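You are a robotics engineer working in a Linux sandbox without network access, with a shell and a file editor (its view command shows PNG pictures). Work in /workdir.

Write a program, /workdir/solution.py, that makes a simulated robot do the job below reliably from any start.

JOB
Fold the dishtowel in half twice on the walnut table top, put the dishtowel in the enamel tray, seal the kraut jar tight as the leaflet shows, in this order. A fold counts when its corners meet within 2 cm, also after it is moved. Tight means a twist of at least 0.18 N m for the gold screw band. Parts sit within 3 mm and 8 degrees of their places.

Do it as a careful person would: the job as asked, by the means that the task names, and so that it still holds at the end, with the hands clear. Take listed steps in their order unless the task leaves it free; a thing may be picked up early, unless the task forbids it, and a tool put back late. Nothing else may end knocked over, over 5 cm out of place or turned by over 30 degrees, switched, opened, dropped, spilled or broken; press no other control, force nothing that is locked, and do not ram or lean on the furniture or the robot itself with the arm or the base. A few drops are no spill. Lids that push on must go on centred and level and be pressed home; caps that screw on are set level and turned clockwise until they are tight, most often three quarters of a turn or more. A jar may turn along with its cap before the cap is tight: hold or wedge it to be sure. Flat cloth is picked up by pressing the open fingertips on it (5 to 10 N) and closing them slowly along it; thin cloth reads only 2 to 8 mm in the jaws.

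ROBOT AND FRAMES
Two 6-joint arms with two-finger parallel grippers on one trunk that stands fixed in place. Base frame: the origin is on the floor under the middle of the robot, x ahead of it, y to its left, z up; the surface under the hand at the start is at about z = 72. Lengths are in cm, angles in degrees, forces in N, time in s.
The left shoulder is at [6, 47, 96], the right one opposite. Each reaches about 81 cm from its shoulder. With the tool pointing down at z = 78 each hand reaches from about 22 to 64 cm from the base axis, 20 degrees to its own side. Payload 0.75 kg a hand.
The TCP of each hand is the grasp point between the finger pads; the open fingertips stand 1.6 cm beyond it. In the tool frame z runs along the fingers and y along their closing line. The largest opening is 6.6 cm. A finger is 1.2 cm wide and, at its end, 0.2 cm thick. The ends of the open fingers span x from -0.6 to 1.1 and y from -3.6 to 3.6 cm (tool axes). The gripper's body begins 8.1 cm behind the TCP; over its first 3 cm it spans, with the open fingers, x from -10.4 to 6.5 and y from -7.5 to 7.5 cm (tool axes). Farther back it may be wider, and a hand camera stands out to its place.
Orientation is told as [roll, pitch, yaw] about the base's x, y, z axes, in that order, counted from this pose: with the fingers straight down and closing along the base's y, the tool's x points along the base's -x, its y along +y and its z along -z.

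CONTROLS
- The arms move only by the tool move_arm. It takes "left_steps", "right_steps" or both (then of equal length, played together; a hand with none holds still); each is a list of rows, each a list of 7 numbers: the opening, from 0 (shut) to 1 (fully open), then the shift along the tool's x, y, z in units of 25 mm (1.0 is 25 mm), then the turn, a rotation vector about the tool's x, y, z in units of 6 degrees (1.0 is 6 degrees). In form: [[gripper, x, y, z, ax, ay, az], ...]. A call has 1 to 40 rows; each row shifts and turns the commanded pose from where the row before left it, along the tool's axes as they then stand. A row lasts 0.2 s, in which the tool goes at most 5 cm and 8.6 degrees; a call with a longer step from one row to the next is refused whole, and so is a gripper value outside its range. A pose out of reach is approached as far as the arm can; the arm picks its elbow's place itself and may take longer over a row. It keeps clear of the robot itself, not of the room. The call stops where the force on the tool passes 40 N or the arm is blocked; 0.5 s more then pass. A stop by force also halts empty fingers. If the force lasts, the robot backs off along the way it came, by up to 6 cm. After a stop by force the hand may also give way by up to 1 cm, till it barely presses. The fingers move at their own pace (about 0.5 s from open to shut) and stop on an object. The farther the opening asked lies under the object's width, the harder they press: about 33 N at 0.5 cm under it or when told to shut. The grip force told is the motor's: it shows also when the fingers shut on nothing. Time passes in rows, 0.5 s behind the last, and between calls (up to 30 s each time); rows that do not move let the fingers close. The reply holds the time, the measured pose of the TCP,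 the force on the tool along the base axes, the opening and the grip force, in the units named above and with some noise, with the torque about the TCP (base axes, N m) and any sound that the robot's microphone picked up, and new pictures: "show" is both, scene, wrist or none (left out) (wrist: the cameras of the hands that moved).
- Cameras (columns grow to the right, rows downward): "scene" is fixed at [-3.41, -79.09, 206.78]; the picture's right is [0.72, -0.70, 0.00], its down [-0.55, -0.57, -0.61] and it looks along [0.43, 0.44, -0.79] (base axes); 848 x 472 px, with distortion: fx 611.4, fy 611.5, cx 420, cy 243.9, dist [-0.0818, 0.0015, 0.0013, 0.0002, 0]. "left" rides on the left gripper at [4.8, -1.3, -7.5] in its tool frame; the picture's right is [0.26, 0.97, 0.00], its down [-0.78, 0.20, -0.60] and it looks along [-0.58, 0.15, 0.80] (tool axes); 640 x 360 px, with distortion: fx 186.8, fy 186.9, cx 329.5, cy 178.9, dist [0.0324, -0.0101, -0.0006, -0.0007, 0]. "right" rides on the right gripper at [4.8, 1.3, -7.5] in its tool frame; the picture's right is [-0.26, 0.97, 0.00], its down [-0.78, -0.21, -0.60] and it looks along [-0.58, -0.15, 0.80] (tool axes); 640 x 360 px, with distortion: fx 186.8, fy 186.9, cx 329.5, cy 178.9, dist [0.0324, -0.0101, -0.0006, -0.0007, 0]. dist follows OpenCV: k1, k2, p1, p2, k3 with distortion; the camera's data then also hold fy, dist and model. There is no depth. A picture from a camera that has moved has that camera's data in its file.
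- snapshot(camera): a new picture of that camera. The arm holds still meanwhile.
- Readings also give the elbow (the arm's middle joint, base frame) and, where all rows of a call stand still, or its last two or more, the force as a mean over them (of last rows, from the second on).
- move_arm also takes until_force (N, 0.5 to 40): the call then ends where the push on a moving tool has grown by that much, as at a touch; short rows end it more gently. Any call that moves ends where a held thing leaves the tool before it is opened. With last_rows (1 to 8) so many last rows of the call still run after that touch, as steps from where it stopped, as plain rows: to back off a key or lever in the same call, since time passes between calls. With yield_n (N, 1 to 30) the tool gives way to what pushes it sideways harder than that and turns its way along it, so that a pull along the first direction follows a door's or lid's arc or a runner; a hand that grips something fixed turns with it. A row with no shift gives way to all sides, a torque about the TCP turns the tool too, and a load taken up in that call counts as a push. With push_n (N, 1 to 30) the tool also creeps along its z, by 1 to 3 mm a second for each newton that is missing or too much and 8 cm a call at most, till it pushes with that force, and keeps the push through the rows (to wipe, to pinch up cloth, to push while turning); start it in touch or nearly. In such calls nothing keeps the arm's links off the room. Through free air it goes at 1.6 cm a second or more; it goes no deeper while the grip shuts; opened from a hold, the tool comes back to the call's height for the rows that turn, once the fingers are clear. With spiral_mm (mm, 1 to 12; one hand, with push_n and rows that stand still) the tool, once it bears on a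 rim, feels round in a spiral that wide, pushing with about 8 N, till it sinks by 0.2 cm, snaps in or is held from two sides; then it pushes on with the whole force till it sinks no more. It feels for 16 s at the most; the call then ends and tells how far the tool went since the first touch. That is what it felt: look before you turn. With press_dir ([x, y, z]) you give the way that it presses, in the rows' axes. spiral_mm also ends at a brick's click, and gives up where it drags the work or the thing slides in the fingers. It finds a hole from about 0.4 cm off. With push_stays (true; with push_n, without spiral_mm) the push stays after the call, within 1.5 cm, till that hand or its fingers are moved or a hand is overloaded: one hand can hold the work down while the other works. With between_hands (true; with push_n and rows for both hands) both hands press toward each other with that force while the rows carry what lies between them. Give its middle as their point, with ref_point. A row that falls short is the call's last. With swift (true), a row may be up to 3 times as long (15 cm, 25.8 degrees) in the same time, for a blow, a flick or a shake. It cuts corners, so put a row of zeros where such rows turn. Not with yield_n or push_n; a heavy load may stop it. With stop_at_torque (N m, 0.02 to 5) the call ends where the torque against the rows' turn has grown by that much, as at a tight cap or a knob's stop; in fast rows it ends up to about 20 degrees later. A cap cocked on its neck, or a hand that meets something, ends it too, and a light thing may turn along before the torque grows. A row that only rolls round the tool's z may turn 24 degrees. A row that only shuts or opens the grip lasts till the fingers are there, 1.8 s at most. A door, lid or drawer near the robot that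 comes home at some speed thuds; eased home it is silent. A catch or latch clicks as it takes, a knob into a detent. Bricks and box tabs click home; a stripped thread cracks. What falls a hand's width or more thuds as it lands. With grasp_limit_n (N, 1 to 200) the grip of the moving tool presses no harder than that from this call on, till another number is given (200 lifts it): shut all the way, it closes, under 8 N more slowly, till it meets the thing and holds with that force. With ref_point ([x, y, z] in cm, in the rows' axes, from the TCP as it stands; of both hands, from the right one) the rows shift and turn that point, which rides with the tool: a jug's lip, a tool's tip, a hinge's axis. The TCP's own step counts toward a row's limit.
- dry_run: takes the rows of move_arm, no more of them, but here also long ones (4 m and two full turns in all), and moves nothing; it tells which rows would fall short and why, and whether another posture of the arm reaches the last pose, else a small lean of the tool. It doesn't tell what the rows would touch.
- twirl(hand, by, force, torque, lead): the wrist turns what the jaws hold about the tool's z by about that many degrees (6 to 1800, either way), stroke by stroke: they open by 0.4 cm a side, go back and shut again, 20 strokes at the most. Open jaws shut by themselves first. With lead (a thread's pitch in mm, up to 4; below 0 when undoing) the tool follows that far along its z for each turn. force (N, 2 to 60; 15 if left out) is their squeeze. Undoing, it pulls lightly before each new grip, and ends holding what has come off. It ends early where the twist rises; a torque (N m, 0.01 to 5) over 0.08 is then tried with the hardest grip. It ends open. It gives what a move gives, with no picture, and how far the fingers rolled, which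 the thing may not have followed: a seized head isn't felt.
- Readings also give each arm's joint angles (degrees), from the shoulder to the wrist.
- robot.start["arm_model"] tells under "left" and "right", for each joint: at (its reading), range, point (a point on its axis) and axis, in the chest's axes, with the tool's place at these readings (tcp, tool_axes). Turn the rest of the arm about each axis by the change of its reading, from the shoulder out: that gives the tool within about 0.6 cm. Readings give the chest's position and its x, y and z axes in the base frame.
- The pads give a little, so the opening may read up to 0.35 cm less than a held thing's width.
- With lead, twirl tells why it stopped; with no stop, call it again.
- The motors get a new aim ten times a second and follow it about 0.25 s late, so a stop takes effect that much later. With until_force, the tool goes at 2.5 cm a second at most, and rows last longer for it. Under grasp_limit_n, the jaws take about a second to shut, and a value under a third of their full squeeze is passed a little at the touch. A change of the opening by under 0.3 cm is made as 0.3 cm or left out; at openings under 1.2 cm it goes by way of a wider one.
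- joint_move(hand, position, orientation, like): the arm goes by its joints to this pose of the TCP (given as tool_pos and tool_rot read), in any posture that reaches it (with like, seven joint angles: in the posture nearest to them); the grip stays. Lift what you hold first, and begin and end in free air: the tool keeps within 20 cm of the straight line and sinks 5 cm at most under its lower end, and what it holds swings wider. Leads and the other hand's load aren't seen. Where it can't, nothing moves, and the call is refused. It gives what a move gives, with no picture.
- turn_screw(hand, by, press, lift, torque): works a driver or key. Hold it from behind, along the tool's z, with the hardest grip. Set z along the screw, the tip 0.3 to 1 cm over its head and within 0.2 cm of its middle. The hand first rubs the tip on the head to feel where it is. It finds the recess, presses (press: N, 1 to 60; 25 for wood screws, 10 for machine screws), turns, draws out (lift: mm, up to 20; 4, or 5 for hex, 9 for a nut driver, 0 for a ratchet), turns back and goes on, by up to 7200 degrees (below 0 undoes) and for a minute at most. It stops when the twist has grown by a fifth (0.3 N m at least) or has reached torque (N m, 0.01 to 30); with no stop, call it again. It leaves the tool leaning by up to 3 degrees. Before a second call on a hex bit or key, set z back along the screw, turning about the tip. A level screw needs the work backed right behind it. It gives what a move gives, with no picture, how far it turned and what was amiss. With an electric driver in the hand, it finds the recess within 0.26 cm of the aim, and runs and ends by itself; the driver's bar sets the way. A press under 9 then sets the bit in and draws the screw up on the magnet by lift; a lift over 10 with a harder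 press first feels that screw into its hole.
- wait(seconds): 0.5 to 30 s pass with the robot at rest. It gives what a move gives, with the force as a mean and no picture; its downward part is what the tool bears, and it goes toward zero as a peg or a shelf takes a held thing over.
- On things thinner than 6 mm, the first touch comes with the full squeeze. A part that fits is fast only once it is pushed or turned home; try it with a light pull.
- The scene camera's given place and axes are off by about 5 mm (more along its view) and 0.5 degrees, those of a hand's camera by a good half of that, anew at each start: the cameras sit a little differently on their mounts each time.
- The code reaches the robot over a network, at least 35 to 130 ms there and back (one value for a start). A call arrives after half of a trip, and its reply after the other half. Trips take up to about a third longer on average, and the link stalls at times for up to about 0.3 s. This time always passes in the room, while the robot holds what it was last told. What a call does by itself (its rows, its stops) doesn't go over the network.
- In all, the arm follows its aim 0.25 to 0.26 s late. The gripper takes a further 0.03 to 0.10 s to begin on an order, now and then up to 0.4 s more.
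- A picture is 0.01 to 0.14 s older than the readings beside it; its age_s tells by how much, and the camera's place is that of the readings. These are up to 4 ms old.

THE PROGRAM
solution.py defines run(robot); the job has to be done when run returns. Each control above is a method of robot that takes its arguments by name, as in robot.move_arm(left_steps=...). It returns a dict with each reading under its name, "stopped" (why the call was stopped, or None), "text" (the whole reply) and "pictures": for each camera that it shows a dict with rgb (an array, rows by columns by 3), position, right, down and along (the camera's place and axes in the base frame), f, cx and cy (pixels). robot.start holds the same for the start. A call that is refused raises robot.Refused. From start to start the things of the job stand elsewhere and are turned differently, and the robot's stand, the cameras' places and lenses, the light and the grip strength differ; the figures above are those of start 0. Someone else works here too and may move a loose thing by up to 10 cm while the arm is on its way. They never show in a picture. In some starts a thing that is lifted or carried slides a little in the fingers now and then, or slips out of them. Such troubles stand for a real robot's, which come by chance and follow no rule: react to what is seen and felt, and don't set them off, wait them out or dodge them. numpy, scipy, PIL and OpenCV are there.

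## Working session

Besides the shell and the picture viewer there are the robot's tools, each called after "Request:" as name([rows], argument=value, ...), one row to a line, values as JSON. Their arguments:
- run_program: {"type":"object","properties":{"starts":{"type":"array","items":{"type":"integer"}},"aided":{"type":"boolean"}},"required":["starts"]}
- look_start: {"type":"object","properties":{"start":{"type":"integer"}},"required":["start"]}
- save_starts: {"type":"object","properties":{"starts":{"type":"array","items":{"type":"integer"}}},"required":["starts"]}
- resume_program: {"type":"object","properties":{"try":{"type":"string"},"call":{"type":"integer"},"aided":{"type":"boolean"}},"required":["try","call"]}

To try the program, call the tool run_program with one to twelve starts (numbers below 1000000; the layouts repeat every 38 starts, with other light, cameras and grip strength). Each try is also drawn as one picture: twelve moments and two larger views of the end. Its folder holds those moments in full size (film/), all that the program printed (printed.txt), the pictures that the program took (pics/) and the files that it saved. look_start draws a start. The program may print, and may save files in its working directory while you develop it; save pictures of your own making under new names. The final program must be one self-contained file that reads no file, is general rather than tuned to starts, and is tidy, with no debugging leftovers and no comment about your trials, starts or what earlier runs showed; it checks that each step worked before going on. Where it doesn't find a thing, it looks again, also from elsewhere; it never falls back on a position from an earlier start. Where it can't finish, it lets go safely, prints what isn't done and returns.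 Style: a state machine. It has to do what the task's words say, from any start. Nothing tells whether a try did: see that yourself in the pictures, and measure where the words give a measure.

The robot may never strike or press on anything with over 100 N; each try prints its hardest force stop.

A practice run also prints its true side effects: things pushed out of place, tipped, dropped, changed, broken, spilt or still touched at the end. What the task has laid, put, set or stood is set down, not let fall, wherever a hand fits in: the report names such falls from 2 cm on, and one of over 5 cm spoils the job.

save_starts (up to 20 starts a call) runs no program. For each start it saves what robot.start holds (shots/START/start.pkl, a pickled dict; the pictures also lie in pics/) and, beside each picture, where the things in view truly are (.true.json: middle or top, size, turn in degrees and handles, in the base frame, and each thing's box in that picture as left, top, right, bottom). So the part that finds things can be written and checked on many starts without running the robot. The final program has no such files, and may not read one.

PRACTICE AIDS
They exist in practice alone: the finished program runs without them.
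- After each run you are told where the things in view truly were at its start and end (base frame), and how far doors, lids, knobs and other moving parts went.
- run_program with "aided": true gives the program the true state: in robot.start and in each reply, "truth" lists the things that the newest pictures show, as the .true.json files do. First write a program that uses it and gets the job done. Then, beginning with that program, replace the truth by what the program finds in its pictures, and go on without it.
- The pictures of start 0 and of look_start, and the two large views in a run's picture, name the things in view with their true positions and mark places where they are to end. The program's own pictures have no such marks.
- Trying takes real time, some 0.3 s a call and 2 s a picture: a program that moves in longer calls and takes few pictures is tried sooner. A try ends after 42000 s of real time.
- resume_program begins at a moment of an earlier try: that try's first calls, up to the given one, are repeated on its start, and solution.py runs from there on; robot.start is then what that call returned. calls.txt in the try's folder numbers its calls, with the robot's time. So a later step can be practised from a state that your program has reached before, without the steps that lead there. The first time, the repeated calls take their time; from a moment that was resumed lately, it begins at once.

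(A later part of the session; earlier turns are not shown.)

```bash
cd /workdir; cat src/b_view.py src/c_rig.py
```

```text
# ---------------------------------------------------------------- pictures and calibration

COLOURS = {
    "weight": (120, 140, 178), "gasket": (215, 92, 45), "lid": (222, 220, 214), "band": (190, 155, 55),
    "bung": (30, 29, 29), "chamber": (168, 200, 226), "bell": (55, 135, 72), "cap": (210, 48, 42),
    "jar": (118, 136, 104), "board": (212, 175, 118), "towel": (55, 112, 116), "wood": (104, 70, 56),
}


@functools.cache
def colour_table():
    """For every colour, the chances of the materials, each seen in shade, light and glare."""
    def tone(rgb):
        level = np.log(rgb + 14.0)
        return np.stack([(level[..., 0] - level[..., 1]) / 0.06, (level[..., 2] - level[..., 1]) / 0.05,
                         level.mean(-1) / 0.16], -1).astype(np.float32)

    cube = tone(np.indices((52, 52, 52)).reshape(3, -1).T * 5 + 2)
    table = []
    for name, colour in COLOURS.items():
        glares = {"bung": (0, 0.01, 0.03), "wood": (0, 0.02, 0.05, 0.12, 0.3, 0.7)}.get(name, (0, 0.01, 0.04, 0.12, 0.3))
        looks = [np.minimum(gain * (np.divide(colour, 255) ** 2.2 * light + glare), 1) ** (1 / 2.2) * 255
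                 for gain in (0.6, 1, 1.8, 3) for light in (0.2, 0.5, 1) for glare in glares]
        chance = sum((1 + np.sum((cube - look) ** 2, 1) / 4) ** -4 for look in tone(np.array(looks)))
        table.append(chance / len(looks) * (3 if name == "wood" else 1))
    return dict(zip(COLOURS, (table / (np.sum(table, 0) + 1e-5)).reshape(-1, 52, 52, 52).astype(np.float32)))


def camera_axes(picture):
    u, _, vt = np.linalg.svd(np.array([picture["right"], picture["down"], picture["along"]]).T)
    return u @ vt


class View:
    """A picture with the true pose of its camera."""

    def __init__(self, picture, arm=None):
        self.rgb = np.ascontiguousarray(picture["rgb"])
        self.size = np.array(self.rgb.shape[1::-1])
        self.lens = np.array([[picture["f"], 0, picture["cx"]],
                              [0, picture.get("fy", picture["f"]), picture["cy"]], [0, 0, 1.0]])
        self.distortion = np.array(picture.get("dist", np.zeros(5)), float)
        self.eye, self.axes = np.array(picture["position"], float), camera_axes(picture)
        self.arm = arm
        self.open = np.ones(self.rgb.shape[:2], np.uint8)       # where no finger is in the way
        if arm:
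            self.q, self.width = arm.q.copy(), arm.width
            self.locate()

    def locate(self):
        self.tool = self.arm.true_pose(self.q)
        self.eye, self.axes = self.arm.camera_pose(self.q)
        self.open[:] = 1
        for side in (1, -1):
            self.mask_finger(self.tool, self.width, side)

    def mask_finger(self, tool, width, side):
        corners = (FINGER_SECTIONS + Y * width / 2) * [1, side, 1] @ tool[1].T + tool[0]
        for piece in zip(corners, corners[1:]):
            outline = cv2.convexHull(np.clip(self.project(np.vstack(piece)), -3000, 3000).astype(np.int32))
            cv2.fillConvexPoly(self.open, outline, 0)
            cv2.polylines(self.open, [outline], True, 0, 4)

    def project(self, points):
        local = (points - self.eye) @ self.axes
        depth = np.maximum(local[..., 2], 0.1 * norm(local) + 1e-6)
        x, y = local[..., 0] / depth, local[..., 1] / depth
        k1, k2, p1, p2, k3 = self.distortion
        r = np.minimum(x * x + y * y, 4.5)
        radial = 1 + r * (k1 + r * (k2 + r * k3))
        bent = np.stack([x * radial + 2 * p1 * x * y + p2 * (r + 2 * x * x),
                         y * radial + 2 * p2 * x * y + p1 * (r + 2 * y * y)], -1)
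        return bent * np.diag(self.lens)[:2] + self.lens[:2, 2]

    def rays(self, pixels):
        pixels = np.asarray(pixels, float)
        flat = cv2.undistortPointsIter(pixels.reshape(-1, 1, 2), self.lens, self.distortion,
                                       None, None, (3, 20, 1e-6)).reshape(pixels.shape)
        return unit(np.concatenate([flat, np.ones_like(flat[..., :1])], -1) @ self.axes.T)

    def on_plane(self, pixels, z):
        rays = self.rays(pixels)
        return self.eye + rays * (z - self.eye[2]) / np.minimum(rays[..., 2:], -1e-3)

    def shows(self, pixels, margin=2):
        column, row = np.moveaxis(np.clip(pixels, 0, self.size - 1).astype(int), -1, 0)
        return np.all((pixels > margin) & (pixels < self.size - 1 - margin), -1) & (self.open[row, column] > 0)

    def tones(self):
        """The picture with its shadows lifted, for finding edges."""
        return 255 * (cv2.GaussianBlur(self.rgb.astype(np.float32), (0, 0), 0.6) / 255) ** 0.7

    def slopes(self):
        """The structure tensor of the tones."""
        dx, dy = (cv2.Sobel(self.tones, -1, k, 1 - k) / 8 for k in (1, 0))
        return np.stack([(a * b).sum(-1) for a, b in ((dx, dx), (dx, dy), (dy, dy))], -1)

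    def normals(self, points, tangents):
        pixels = self.project(points)
        return pixels, unit(self.project(points + 0.01 * tangents) - pixels)[..., ::-1] * [-1, 1]

    def edginess(self, pixels, normals):
        """From 0 to 1, how clear an edge with this normal is at each pixel."""
        xx, xy, yy = np.moveaxis(self.sample(pixels, self.slopes), -1, 0)
        across = xx * normals[..., 0] ** 2 + 2 * xy * normals[..., 0] * normals[..., 1] + yy * normals[..., 1] ** 2
        strength = np.maximum(np.sqrt(np.maximum(across, 0)) - 1.5 * np.sqrt(np.maximum(xx + yy - across, 0)), 0)
        return strength / (strength + 5)

    def nearest_edges(self, pixels, normals, reach):
        """How far along its normal the nearest clear edge lies from each pixel, and its weight."""
        steps = np.arange(-reach - 1, reach + 1.01, 0.5)
        lines = pixels[:, None] + steps[:, None] * normals[:, None]
        profile = sum(self.sample(lines + side * normals[:, None, ::-1] * [-1, 1], self.tones) for side in (-1, 0, 1))
        slope = norm(profile[:, 2:] - profile[:, :-2]) / 3
        before, here, after = slope[:, :-2], slope[:, 1:-1], slope[:, 2:]
        merit = (here > before) * (here >= after) * np.sqrt(here) * np.exp(-0.5 * (steps[2:-2] / reach) ** 2)
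        best = np.arange(len(pixels)), merit.argmax(1)
        bend = np.minimum(before[best] - 2 * here[best] + after[best], -1e-6)
        offset = steps[2:-2][best[1]] + np.clip(0.25 * (before[best] - after[best]) / bend, -0.5, 0.5)
        return offset, (merit[best] > 0) * np.clip((here[best] - 2) / 15, 0, 1)

    def shades(self):
        balanced = cv2.GaussianBlur(self.rgb, (0, 0), 0.8) / self.arm.white
        return tuple(np.moveaxis(np.minimum(balanced / 5, 51).astype(np.uint8), -1, 0))

    def likeness(self, material):
        return colour_table()[material][self.shades]

    def sample(self, pixels, image=None):
        image = np.asarray(self.rgb if image is None else image, np.float32)
        grid = pixels.astype(np.float32).reshape(len(pixels), -1, 2)
        values = cv2.remap(image, grid, None, cv2.INTER_LINEAR, borderMode=cv2.BORDER_REPLICATE)
        return values.reshape(pixels.shape[:-1] + image.shape[2:])


def balance_white(arm, views):
    """The grey fingers tell the camera's colour cast."""
    pixels = np.vstack([view.rgb[view.open == 0][::7] for view in views if view.arm is arm]).astype(float)
    pixels = pixels[(pixels.min(1) > 40) & (pixels.max(1) < 235)]
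    cast = np.median(pixels / pixels[:, 1:2], 0) / [1.01, 1, 0.98]
    arm.white = cast / cast.max()


def from_above(views, points, material):
    """How much the views agree that the points are of this material, and how well they are seen."""
    total, seen = np.zeros((2,) + points.shape[:-1])
    for view in views:
        pixels, reach = view.project(points), view.eye - points
        weight = view.shows(pixels) * np.maximum(unit(reach)[..., 2], 0) ** 2 * 20 / norm(reach)
        total += weight * view.sample(pixels, view.likeness(material))
        seen += weight
    return total / (seen + 1e-3), seen


def feature_tracks(views):
    """Features seen in three or more views, as arrays of view, feature, ray in camera axes and colour."""
    sift = cv2.SIFT_create(1500, 3, 0.012, 15)
    pixels, looks, rays = [], [], []
    for view in views:
        grey = (255 * (cv2.cvtColor(view.rgb, cv2.COLOR_RGB2GRAY) / 255) ** 0.6).astype(np.uint8)
        keys, look = sift.detectAndCompute(grey, None)
        pixels.append(np.array([key.pt for key in keys]) - 0.25)
        looks.append(np.sqrt(look / look.sum(1, keepdims=True)))
        rays.append(view.rays(pixels[-1]))
    local = [ray @ view.axes for ray, view in zip(rays, views)]
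    first = np.cumsum([0] + [len(p) for p in pixels])
    links = []
    for a, b in zip(*np.tril_indices(len(views), -1)):
        if views[a].axes[:, 2] @ views[b].axes[:, 2] < 0.3:
            continue
        likeness = looks[a] @ looks[b].T
        i, j = np.arange(len(likeness)), likeness.argmax(1)
        best, keep = likeness[i, j], likeness.argmax(0)[j] == i
        likeness[i, j] = 0
        keep &= 1 - best < 0.7 * (1 - likeness.max(1))
        keep &= norm(pixels[a] - pixels[b][j]) > 3
        epipolar = np.cross(rays[a], unit(views[b].eye - views[a].eye))
        keep &= np.abs(np.sum(unit(epipolar) * rays[b][j], 1)) < 0.2
        i, j = i[keep], j[keep]
        if len(i) < 14:
            continue
        _, agree = cv2.findEssentialMat(local[a][i, :2] / local[a][i, 2:], local[b][j, :2] / local[b][j, 2:],
                                        np.eye(3), cv2.RANSAC, 0.999, 0.005)
        if agree is not None and np.count_nonzero(agree) >= 12:
            links.append(np.c_[i + first[a], j + first[b]][agree.ravel() > 0])
    if not links:
        raise Trouble("the hand cameras see nothing to calibrate on")
    graph = sparse.coo_matrix((np.ones(sum(map(len, links))), tuple(np.vstack(links).T)), (first[-1],) * 2)
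    label = sparse.csgraph.connected_components(graph, directed=False)[1]
    keep = np.bincount(label)[label] >= 3
    seen_in = np.repeat(np.arange(len(views)), np.diff(first))
    colours = np.vstack([view.sample(p, cv2.blur(view.rgb, (5, 5))) for view, p in zip(views, pixels)])
    return seen_in[keep], np.unique(label[keep], return_inverse=True)[1], np.vstack(local)[keep], colours[keep]


def calibrate(arms, views):
    """Fit joint offsets, sag and camera mounts by bundle adjustment; returns the features that agree with it."""
    seen_in, feature, local, colours = feature_tracks(views)
    mounts = [arm.mount for arm in arms]
    expected = np.tile(np.r_[np.zeros(12), 0.003, 0.002, 0.03], len(arms))
    spread = np.tile(np.r_[1, 1, 1, 2.5, 2.5, 2.5, [0.35] * 6, 0.001, 0.001, 0.01], len(arms))

    def cameras(values):
        for arm, mount, v in zip(arms, mounts, values.reshape(len(arms), -1)):
            arm.offsets, arm.sag = v[:6], np.array([0, v[12], v[13], v[14], v[14], 0])
            arm.mount = mount[0] + v[6:9], turn(v[9:12]) @ mount[1]
        poses = [view.arm.camera_pose(view.q) for view in views]
        return np.array([p[0] for p in poses]), np.array([p[1] for p in poses])

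    def summed(terms, index):
        total = np.zeros((index.max() + 1,) + terms.shape[1:])
        np.add.at(total, index, terms)
        return total

    red, green, blue = summed(colours, feature).T
    wood, cloth = (red > 1.2 * green) & (red < 2.2 * green) & (green < 1.5 * blue), green > 1.6 * red
    values = expected.copy()
    eyes, axes = cameras(values)
    rays = np.einsum("nij,nj->ni", axes[seen_in], local)
    across = np.eye(3) * 1.0003 - rays[:, :, None] * rays[:, None]
    points = np.linalg.solve(summed(across, feature),
                             summed(across @ (eyes[seen_in] + 60 * rays)[..., None], feature))[..., 0]
    for step in range(45):
        if step % 5 == 0:
            moves = []
            for nudge in np.eye(len(values)) * 1e-3:
                e, a = cameras(values + nudge)
                moves.append(np.c_[e - eyes, np.radians([turn_of(r) for r in a @ axes.transpose(0, 2, 1)])])
            moves = np.stack(moves, -1) / 1e-3
        rays = np.einsum("nij,nj->ni", axes[seen_in], local)
        reach = points[feature] - eyes[seen_in]
        miss = unit(reach) - rays
        scale = max(0.002, 0.06 * 0.87 ** step)
        weight = (1 / (1 + (norm(miss) / scale) ** 2) ** 2 / 0.004 ** 2)[:, None, None]
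        by_point = (np.eye(3) - unit(reach)[:, :, None] * unit(reach)[:, None]) / norm(reach)[:, None, None]
        by_value = np.concatenate([-by_point, cross_matrix(rays)], 2) @ moves[seen_in]
        normal = summed(weight * by_point @ by_point, feature)
        normal += np.eye(3) / (0.3 * norm(points - eyes.mean(0)))[:, None, None] ** 2
        pull = summed(weight * by_point @ miss[..., None], feature)
        if step >= 25:
            height = points[:, 2] - TABLE - 0.2 * cloth
            on_table = (wood | cloth) / 0.1 ** 2 / (1 + (height / max(0.15, 0.6 * 0.9 ** (step - 25))) ** 2) ** 2
            normal[:, 2, 2] += on_table
            pull[:, 2, 0] += on_table * height
        coupling, inverse = summed(weight * by_point @ by_value, feature), np.linalg.inv(normal)
        weighted, eliminated = (weight * by_value).reshape(-1, len(values)), (inverse @ coupling)
        system = (weighted.T @ by_value.reshape(weighted.shape) + np.diag(spread ** -2.0)
                  - coupling.reshape(-1, len(values)).T @ eliminated.reshape(-1, len(values)))
        slope = (weighted.T @ miss.ravel() + (values - expected) / spread ** 2
                 - eliminated.reshape(-1, len(values)).T @ pull.ravel())
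        change = -np.linalg.solve(system, slope)
        points -= (inverse @ pull)[..., 0] + eliminated @ change
        values = values + change
        eyes, axes = cameras(values)
    for view in views:
        view.locate()
    calibrate.debug = values, points, np.linalg.inv(system), len(miss) #DEV
    return points[(summed(1.0 * (norm(miss) < 0.004), feature) >= 3) & (np.trace(inverse, 0, 1, 2) < 1)]


# ---------------------------------------------------------------- moving

class Rig:
    """The robot, moved in true poses."""

    def __init__(self, robot):
        self.robot = robot
        self.left, self.right = self.arms = [Arm(name, robot.start) for name in ("left", "right")]
        self.stopped = None

    def call(self, control, **arguments):
        reply = getattr(self.robot, control)(**arguments)
        if "left_tool_pos" in reply:
            for arm in self.arms:
                arm.read(reply)
        return reply

    def look(self, arm):
        return View(self.call("snapshot", camera=arm.name)["pictures"][arm.name], arm)

    def move(self, plans, speed=14.0, free=True, still=0, may_stop=False, **options):
        """Lead each arm in plans through its list of poses, all in step. Returns the reply.

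        A pose may carry two more items: the opening to arrive with, and the force to push with.
        With free set the hands are taken to touch nothing, so that their lag tells of friction.
        """
        tracks = {arm: ([], [], []) for arm in plans}
        for stage in zip(*plans.values()):
            count = int(max(1, *(max(np.ceil(norm(way[0] - arm.goal[0]) / (0.2 * speed)),
                                     np.ceil(arm.turn_to(way[:2]) / min(6.5, 0.5 * speed + 1)))
                                 for arm, way in zip(plans, stage))))
            for arm, way in zip(plans, stage):
                opening = arm.opening if len(way) < 3 or way[2] is None else way[2]
                push = way[3] if len(way) > 3 else np.zeros(3)
                poses, openings, pushes = tracks[arm]
                poses.extend(arm.path(way[:2], count))
                openings.extend(np.linspace(arm.opening, opening, count + 1)[1:])
                pushes.extend(np.linspace(arm.push, push, count + 1)[1:])
                arm.opening, arm.push = opening, push
        before = {arm: arm.q for arm in plans}
        rows = {arm: arm.rows(*track) for arm, track in tracks.items()}
        total = max(map(len, rows.values())) + still
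        for arm, listed in rows.items():
            listed.extend([[listed[-1][0]] + [0] * 6] * (total - len(listed)))
            if free and still:
                listed.append(arm.resting_row())
        total += bool(free and still)
        show = options.pop("show", None)
        for part in np.array_split(np.arange(total), -(-total // 40)):
            if show and part[-1] == total - 1:
                options["show"] = show
            steps = {arm.name + "_steps": [listed[i] for i in part] for arm, listed in rows.items()}
            reply = self.call("move_arm", **steps, **options)
            self.stopped = reply["stopped"] or next((key for key in reply if "out of reach" in key), None)
            if self.stopped:
                break
        for arm in plans:
            if self.stopped:
                arm.forget_command()
            elif free:
                arm.learn_friction(before[arm])
        if self.stopped and not may_stop:
            raise Trouble("a move was cut short: " + self.stopped)
        return reply

    def move_and_look(self, plans, **options):
        pictures = self.move(plans, still=1, show="wrist", **options)["pictures"]
        return [View(pictures[arm.name], arm) for arm in plans]

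    def grip(self, arms, *openings, **options):
        """Take the fingers through these openings while the hands stay as they are."""
        for arm in arms:
            arm.opening = openings[-1]
        rows = [[float(opening / JAWS)] + [0] * 6 for opening in openings]
        reply = self.call("move_arm", **{arm.name + "_steps": rows for arm in arms}, **options)
        self.stopped = reply["stopped"]
        if self.stopped:
            for arm in arms:
                arm.forget_command()
        return reply

    def settle(self, arms, within=0.05, tries=6):
        """Correct the hands until they are at their goals. Returns the largest error left."""
        for attempt in range(tries + 1):
            errors = [arm.error() for arm in arms]
            off = [arm for arm, error in zip(arms, errors) if error > within]
            if not off or attempt == tries:
                return max(errors)
            self.move({arm: [arm.goal] for arm in off}, still=1)


CALIBRATION_POSES = [       # of the left hand: x, y, z, heading, tilt, roll
    (33, 16, 98, -25, 15, 0), (38, 15, 91, -40, 15, 10), (46, 16, 89, -50, 5, -10), (48, 20, 90, -10, 5, -14),
    (42, 22, 95, 0, 25, 0), (32, 24, 91, 15, 10, 14), (29, 34, 97, 5, 28, 0), (32, 42, 90, -15, 5, -14),
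    (38, 48, 96, -30, 25, 8), (48, 46, 90, -65, 8, 14), (52, 38, 92, -40, 15, -8), (46, 36, 102, -5, 25, 0),
    (44, 32, 90, 35, 5, 0), (38, 28, 100, -20, 5, 0),
]


def survey(rig):
    """Take both hand cameras round the table and return their views."""
    views = []
    for x, y, z, heading, tilt, roll in CALIBRATION_POSES:
        views += rig.move_and_look({arm: [(np.array([x, side * y, z]), tool_axes(side * heading, tilt, side * roll), JAWS)]
                                    for arm, side in ((rig.left, 1), (rig.right, -1))})
    return views
```

```bash
cd /workdir; cat src/d_body.py src/e_scene.py
```

```text
# ---------------------------------------------------------------- the jar and its parts

SHAPES = {      # rings of inner radius, outer radius, bottom and top
    "jar": ((0, 4.1, 0.2, 7.8), (0, 3.93, 7.8, 8.5), (0, 3.63, 8.5, 9.1), (0, 3.18, 9.1, 9.55),
            (0, 2.55, 9.55, 11.2), (0, 2.07, 11.2, 11.5)),
    "weight": ((0, 1.78, 0, 0.74), (0, 0.475, 0.74, 2.0)),
    "gasket": ((2.13, 2.55, 0, 0.4),),
    "lid": ((0.67, 1.8, 0, 0.5), (0.67, 2.55, 0.5, 0.9), (0.67, 1.19, 0.9, 2.0)),
    "band": ((2.6, 2.88, 0, 1.7), (1.7, 2.88, 1.7, 1.9)),
    "bung": ((0.42, 0.63, 0, 1.0), (0.42, 1.1, 1.0, 1.9)),
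    "chamber": ((0, 0.37, 0, 1.4), (0, 1.6, 1.4, 1.6), (1.34, 1.6, 1.6, 5.1), (0, 0.41, 1.6, 4.5)),
    "bell": ((0.78, 0.95, 0, 2.9), (0, 0.95, 2.9, 3.05)),
    "cap": ((1.64, 1.9, 0, 1.35), (0, 1.9, 1.35, 1.58)),
}
PARTS = list(SHAPES)[1:]        # in the leaflet's order
LEANS = {"jar": (), "gasket": (), "weight": (135,), "lid": (125, 180), "bung": (65, 90, 180), "chamber": (20, 90, 180)}


@functools.cache
def outline_samples(name):
    """Rows of radius, height, angle, side (of a contour; 0 on a circle) and length."""
    rings = SHAPES[name]
    circles = [(r, z) for ring in rings for r in ring[:2] for z in ring[2:] if r]
    rows = []
    for r, z in (circle for circle in circles if circles.count(circle) == 1):
        count = int(16 + 16 * r)
        rows += [(r, z, 2 * np.pi * k / count, 0, 2 * np.pi * r / count) for k in range(count)]
    for _, r, bottom, top in rings:
        count = int(np.ceil((top - bottom) / 0.3))
        rows += [(r, bottom + (top - bottom) * (k + 0.5) / count, 0, side, (top - bottom) / count)
                 for k in range(count) for side in (1, -1)]
    return np.array(rows)


class Body:
    """One of the round things, at a pose given by its foot and its axis."""

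    def __init__(self, name, foot, axis=UP):
        self.name, self.foot, self.axis = name, np.array(foot, float), unit(axis)
        self.rings = np.array(SHAPES[name])
        self.radius, self.height = self.rings[:, 1].max(), self.rings[:, 3].max()
        self.middle = self.at(self.height / 2)
        self.lean = angle(self.axis, UP)
        self.merit = 0.0

    def at(self, height):
        return self.foot + self.axis * height

    def moved(self, shift, rotation=np.eye(3)):
        """The body turned about its middle and shifted."""
        axis = rotation @ self.axis
        return Body(self.name, self.middle + shift - axis * self.height / 2, axis)

    def bottom(self):
        heights = self.rings[:, 2:] * self.axis[2] - self.rings[:, 1:2] * norm(self.axis[:2])
        return self.foot[2] + heights.min()

    def resting(self, z):
        return self.moved(UP * (z - self.bottom()))

    def carried(self, pose):
        """The body, given in a tool's frame, with the tool at this pose."""
        return Body(self.name, pose[0] + pose[1] @ self.foot, pose[1] @ self.axis)

    def seen_from(self, pose):
        return Body(self.name, (self.foot - pose[0]) @ pose[1], self.axis @ pose[1])

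    def distance(self, points):
        height = (points - self.foot) @ self.axis
        radius = norm(points - self.at(height[..., None]))
        _, outer, bottom, top = self.rings.T
        beside, beyond = radius[..., None] - outer, np.abs(height[..., None] - (top + bottom) / 2) - (top - bottom) / 2
        return box_distance(np.stack([beside, beyond], -1)).min(-1)

    def hull(self):
        return np.vstack([self.circle(outer, z, int(8 + 4 * outer))
                          for _, outer, bottom, top in self.rings for z in np.linspace(bottom, top, int(top - bottom) + 2)])

    def circle(self, radius, height, count=12):
        angles = np.linspace(0, 2 * np.pi, count, endpoint=False)
        return self.at(height) + radius * np.c_[np.cos(angles), np.sin(angles), 0 * angles] @ swing(UP, self.axis).T

    def hides(self, points, eye):
        rays = unit(eye - points)
        start = points + 0.09 * rays - self.foot
        height, climb = start @ self.axis, rays @ self.axis + 1e-9
        start, rays = start - height[:, None] * self.axis, rays - climb[:, None] * self.axis
        nearest = -np.sum(start * rays, 1) / (np.sum(rays * rays, 1) + 1e-9)
        hidden = np.zeros(len(points), bool)
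        for inner, outer, bottom, top in self.rings:
            enter, leave = np.sort([(bottom + 0.03 - height) / climb, (top - 0.03 - height) / climb], 0)
            enter = np.maximum(enter, 0)
            least, first, last = (norm(start + t[:, None] * rays) for t in (np.clip(nearest, enter, leave), enter, leave))
            hidden |= (leave > enter) & (least < outer - 0.03) & (np.maximum(first, last) > inner + 0.03)
        return hidden

    def edges(self, view, others):
        """Points, tangents and lengths of the edges that a view should show."""
        radius, height, phase, side, length = outline_samples(self.name).T
        toward_eye = np.cross(self.axis, np.cross(view.eye - self.foot, self.axis))
        front, beside = unit(toward_eye), unit(np.cross(self.axis, toward_eye))
        phase = (phase + side * np.arccos(np.minimum(radius / norm(toward_eye), 1)))[:, None]
        points = self.at(height[:, None]) + radius[:, None] * (np.cos(phase) * front + np.sin(phase) * beside)
        tangents = np.where(side[:, None] != 0, self.axis, np.cos(phase) * beside - np.sin(phase) * front)
        seen = view.shows(view.project(points)) & ((side == 0) | (radius < norm(toward_eye)))
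        for body in [self] + self.behind(view, others):
            seen &= ~body.hides(points, view.eye)
        if self.name == "jar":      # of the glass only the silhouette shows
            seen &= ~self.hides(points, 2 * points - view.eye)
        return points[seen], tangents[seen], length[seen]

    def behind(self, view, others):
        """The other bodies that may be in the way."""
        sight = unit(self.middle - view.eye)
        return [other for other in others if other.name != self.name
                and norm(np.cross(other.middle - view.eye, sight)) < self.size() + other.size()]

    def size(self):
        return np.hypot(self.radius, self.height / 2)

    def best_views(self, views, others, count=4):
        worth = [self.edges(view, others)[2].sum() / norm(view.eye - self.middle) ** 1.5 for view in views]
        return [views[k] for k in np.argsort(worth)[::-1][:count] if worth[k] > 0.3 * max(worth)]

    def merits(self, views, others, shifts=np.zeros((1, 3))):
        """How well the edges and the colour agree with the views, for each of these shifts."""
        inner = np.vstack([self.circle((a + b) / 2, (c + d) / 2) for a, b, c, d in self.rings])
        total = np.zeros(len(shifts))
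        for view in views:
            points, tangents, length = self.edges(view, others)
            if len(points) < 8:
                continue
            pixels, normals = view.normals(points, tangents)
            drift = (view.project(self.middle + shifts) - view.project(self.middle))[:, None]
            length = length * norm(np.cross(tangents, unit(points - view.eye)))
            total += (view.edginess(pixels + drift, normals) - 0.2) @ length / (0.6 * length.sum() + min(4 * self.size(), 12))
            pixels = view.project(inner)
            total += 0.4 * (view.sample(pixels + drift, view.likeness(self.name)) * view.shows(pixels)).mean(1)
        return total / max(len(views), 1)

    def aligned(self, views, others, span=1.2, frame=np.eye(3)):
        """The body slid along the frame's first two axes to where it agrees best."""
        shifts = grid((-span, -span), (1.01 * span, 1.01 * span), span / 8, 0).reshape(-1, 3) @ frame.T
        merits = self.merits(views, others, shifts)
        body = self.moved(shifts[merits.argmax()])
        body.merit = merits.max()
        return body

    def fitted(self, views, others, slack, reaches=(4, 3, 2, 2, 1.5, 1.5), frame=np.eye(3)):
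        """The body fitted to the edges in the views; slack is the doubt in shift and turn along the frame's axes."""
        body, change = self, np.zeros(6)
        for reach in reaches:
            system = np.diag(np.asarray(slack, float) ** -2)
            slope = -system @ change
            for view in views:
                points, tangents, length = body.edges(view, others)
                if len(points) < 8:
                    continue
                pixels, normals = view.normals(points, tangents)
                offset, weight = view.nearest_edges(pixels, normals, reach)
                pull = np.stack([np.sum((view.project(points + 0.01 * axis) - pixels) * normals, 1) / 0.01
                                 for axis in frame.T], 1)
                rows = np.c_[pull, np.radians(np.cross((points - body.middle) @ frame, pull))]
                weight *= 3 * length / (1 + (offset / (0.4 * reach)) ** 2) ** 2
                system += rows.T * weight @ rows
                slope += rows.T @ (weight * offset)
            change = change + np.linalg.solve(system, slope)
            body = self.moved(frame @ change[:3], turn(frame @ change[3:]))
        body.merit = body.merits(views, others)[0]
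        return body


def likely_spots(name, views, low, high, count):
    """Places where the views show a patch of a body's colour and size."""
    body = Body(name, np.zeros(3))
    z = TABLE + {"gasket": 2.6, "chamber": 2.2, "jar": 6}.get(name, 0.6 * body.height)
    points = grid(low, high, 0.25, z)
    likeness, seen = from_above(views, points, name)
    distance = norm(grid((-6, -6), (6.01, 6.01), 0.25, 0))
    inside = (distance < body.radius - 0.1) & (distance > body.rings[-1, 0] * (name in ("gasket", "band")))
    around = (distance > body.radius + 0.4) & (distance < body.radius + 1.5)
    contrast = cv2.filter2D(likeness, -1, inside / inside.sum() - around / around.sum()) * np.minimum(seen / 0.3, 1)
    peaks = (contrast == ndimage.maximum_filter(contrast, 11)) & (contrast > 0.03)
    return points[peaks][np.argsort(-contrast[peaks])[:count]]


def identify(name, spot, views, others):
    """The pose of a body near a spot that agrees best with the views."""
    floors = {"gasket": (0, 2.2), "jar": (0,)}.get(name, (0, 1.0))
    leans = [(0, 0)] + [(lean, heading) for lean in LEANS.get(name, (90, 180))
                        for heading in range(0, 360, 360 if lean == 180 else 30)]
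    guesses = [Body(name, spot, turn(np.cross(UP, toward(heading)) * lean) @ UP) for lean, heading in leans]
    guesses = [guess.moved(spot - guess.middle).resting(TABLE + floor) for guess in guesses
               for floor in (floors if guess.lean < 30 else floors[:1])]
    views = guesses[0].best_views(views, others)
    guesses = sorted((guess.aligned(views, others) for guess in guesses), key=lambda guess: -guess.merit)
    level = [guess for guess in guesses if guess.lean in (0, 180)]
    fits = [guess.fitted(views, others, (1, 1, 0.2, 0.3, 0.3, 1)) for guess in level[:2]]
    for guess in [guess for guess in guesses if guess not in level][:3]:
        fits.append(guess.fitted(views, others, (1, 1, 0.2, 4, 4, 15)))
        fits[-1].merit -= 0.03
    return max(fits, key=lambda fit: fit.merit - 0.06 * (fit.lean > 150))


# ---------------------------------------------------------------- the scene

HAND_BOXES = (      # rail, camera stand, camera and wrist, by opposite corners in the tool's frame
    ((-3, -8, -11.5), (3, 8, -7.7)), ((-10.9, -2.6, -13), (-3, 2.6, -8)),
    ((3, -3.2, -10.5), (6.7, 3.2, -6.4)), ((-3.5, -3.5, -23), (3.5, 3.5, -17)))
PARTS_AREA = (18, 0), (82, 66)
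SURE = 0.45     # merit from which a body counts as seen


@functools.cache
def hand_points(opening):
    """Points on the hand in the tool's frame, and the gap that each has to keep."""
    body = []
    for low, high in HAND_BOXES:
        ticks = [np.linspace(a, b, int((b - a) / 2) + 2) for a, b in zip(low, high)]
        points = np.stack(np.meshgrid(*ticks), -1).reshape(-1, 3)
        body.append(points[np.any((points == low) | (points == high), 1)])
    finger = np.vstack([np.linspace(a, b, 4, endpoint=False) for a, b in zip(FINGER_SECTIONS, FINGER_SECTIONS[1:])])
    finger = np.concatenate([finger, (finger + np.roll(finger, 1, 1)) / 2]).reshape(-1, 3) + Y * opening / 2
    points = np.vstack([finger, finger * [1, -1, 1]] + body)
    return points, np.interp(points[:, 2], [-6, FINGER], [0.8, 0.15])


class Box:
    def __init__(self, middle, size, axes=np.eye(3)):
        self.middle, self.half, self.axes = np.array(middle, float), np.array(size) / 2, axes

    def size(self):
        return norm(self.half)

    def distance(self, points):
        return box_distance(np.abs((points - self.middle) @ self.axes) - self.half)


def find_rectangle(views, material, size, z, area):
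    """Middle, axes and contrast of the patch of a material that is most like a rectangle of this size."""
    points = grid(*area, 0.5, z)
    likeness = from_above(views, points, material)[0]
    span = np.ceil(np.hypot(*size) / 2) + 3
    offsets, found = grid((-span, -span), (span + 0.1, span + 0.1), 0.5, 0), []
    for heading in range(-90, 90, 2):
        beyond = (np.abs(offsets @ turn(UP * heading))[..., :2] - np.divide(size, 2)).max(-1)
        weights = np.clip(-2 * beyond, -1, 1) * np.exp(-np.abs(beyond) / 3) * (beyond < 3)
        weights /= np.where(weights > 0, weights.clip(0).sum(), (-weights).clip(0).sum())
        contrast = cv2.filter2D(likeness, -1, weights, borderType=cv2.BORDER_CONSTANT)
        found.append((points.reshape(-1, 3)[contrast.argmax()], turn(UP * heading), contrast.max()))
    return max(found, key=lambda rectangle: rectangle[2])


def find_leaflet(features):
    """Boxes round the leaning leaflet and its foot, from the features that lie in its plane."""
    points = features[np.all((features > (52, -50, TABLE + 2)) & (features < (98, 50, TABLE + 27)), 1)]
    if len(points) < 12:
        raise Trouble("the leaflet is not to be seen")
    a, b, c = points[np.random.default_rng(0).integers(len(points), size=(3, 400))]
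    normals = unit(np.cross(b - a, c - a))
    near = np.abs(normals @ points.T - np.sum(normals * a, 1)[:, None]) < 0.5
    points = points[near[np.argmax(near.sum(1) * (np.abs(normals[:, 0]) > 0.7))]]
    normal = np.linalg.svd(points - points.mean(0))[2][2]
    axes = turn(UP * bearing(normal * np.sign(normal[0])))
    sheet = axes @ turn(Y * 30)
    edges = np.percentile(points @ sheet[:, 1], (1, 99))
    middle = sheet @ [np.median(points @ sheet[:, 0]), edges.mean(), 0]
    middle += sheet[:, 2] * (TABLE + 13.5 - middle[2]) / sheet[2, 2]
    width = 44 + abs(edges[1] - edges[0] - 40)
    return {"leaflet": Box(middle, (1.5, width, 32), sheet),
            "leaflet foot": Box(at_height(middle + 2 * axes[:, 0], TABLE), (21, width, 2), axes)}


class Scene:
    """Where the things are."""

    def __init__(self):
        self.bodies = {}
        self.boxes = {"trunk": Box((0, 0, 41), (35, 200, 83))}

    def others(self):
        return list(self.bodies.values())

    def gaps(self, points, without=()):
        """How far each point is from the nearest thing."""
        middle, gaps = points.mean(0), np.full(len(points), 12.0)
        span = norm(points - middle).max() + 4
        for name, thing in (self.bodies | self.boxes).items():
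            if name not in without and norm(thing.middle - middle) < span + thing.size():
                gaps = np.minimum(gaps, thing.distance(points))
        return gaps

    def room(self, pose, opening, without=(), load=None):
        """The room that a hand and its load have to spare at a pose."""
        points, needs = hand_points(round(opening, 1))
        points = points @ pose[1].T + pose[0]
        if (over_table := np.min(points[:, 2] - TABLE - needs + needs.min())) < 0:
            return over_table
        room = np.min(self.gaps(points, without) - needs)
        return min(room, self.gaps(load.carried(pose).hull(), without).min()) if load else room

    def search(self, name, views, area):
        """Look for a body in an area of the table and note it if it is there. Returns whether it is."""
        others = [body for body in self.others() if body.name != name]
        fits = [identify(name, spot, views, others) for spot in likely_spots(name, views, *area, 3)]
        for fit in fits:
            fit.merit -= 0.3 * any(body.distance(fit.middle) < 0 and body.merit > fit.merit for body in others)
        best = max(fits, key=lambda fit: fit.merit, default=None)
        if best and best.merit > SURE - 0.2 * (name == "jar"):
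            self.bodies[name] = best
            return True
        return False

    def add_board(self, views):
        middle, axes, contrast = find_rectangle(views, "board", (19, 8), TABLE + 1, PARTS_AREA)
        if contrast < 0.15:
            raise Trouble("the parts board is not to be seen")
        gasket = self.bodies.get("gasket")
        along = axes[:, 0] * (np.sign((gasket.foot - middle) @ axes[:, 0]) if gasket else 1)
        for name, shift, size in (("board", 0, (19.4, 8.4, 2)), ("peg", 6, (4.2, 4.2, 5.2)),
                                  ("bung holder", -0.7, (2.2, 2.2, 4)), ("chamber holder", -6.3, (2.8, 2.8, 6))):
            self.boxes[name] = Box(at_height(middle + shift * along, TABLE), size, axes)

    def add_tray(self, views):
        middle, axes, contrast = find_rectangle(views, "lid", (27, 22), TABLE + 2.5, ((20, -72), (84, -8)))
        if contrast < 0.08:
            raise Trouble("the tray is not to be seen")
        self.boxes["tray"] = Box(at_height(middle, TABLE), (27, 22, 5), axes)

    def mind_hand(self, pose):
        """Count the hand that holds still among the things."""
        for k, (low, high) in enumerate(HAND_BOXES + (((-2, -5.5, -8), (2, 5.5, FINGER)),)):
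            self.boxes[f"hand {k}"] = Box(pose[0] + pose[1] @ np.add(low, high) / 2, np.subtract(high, low) + 1, pose[1])
```

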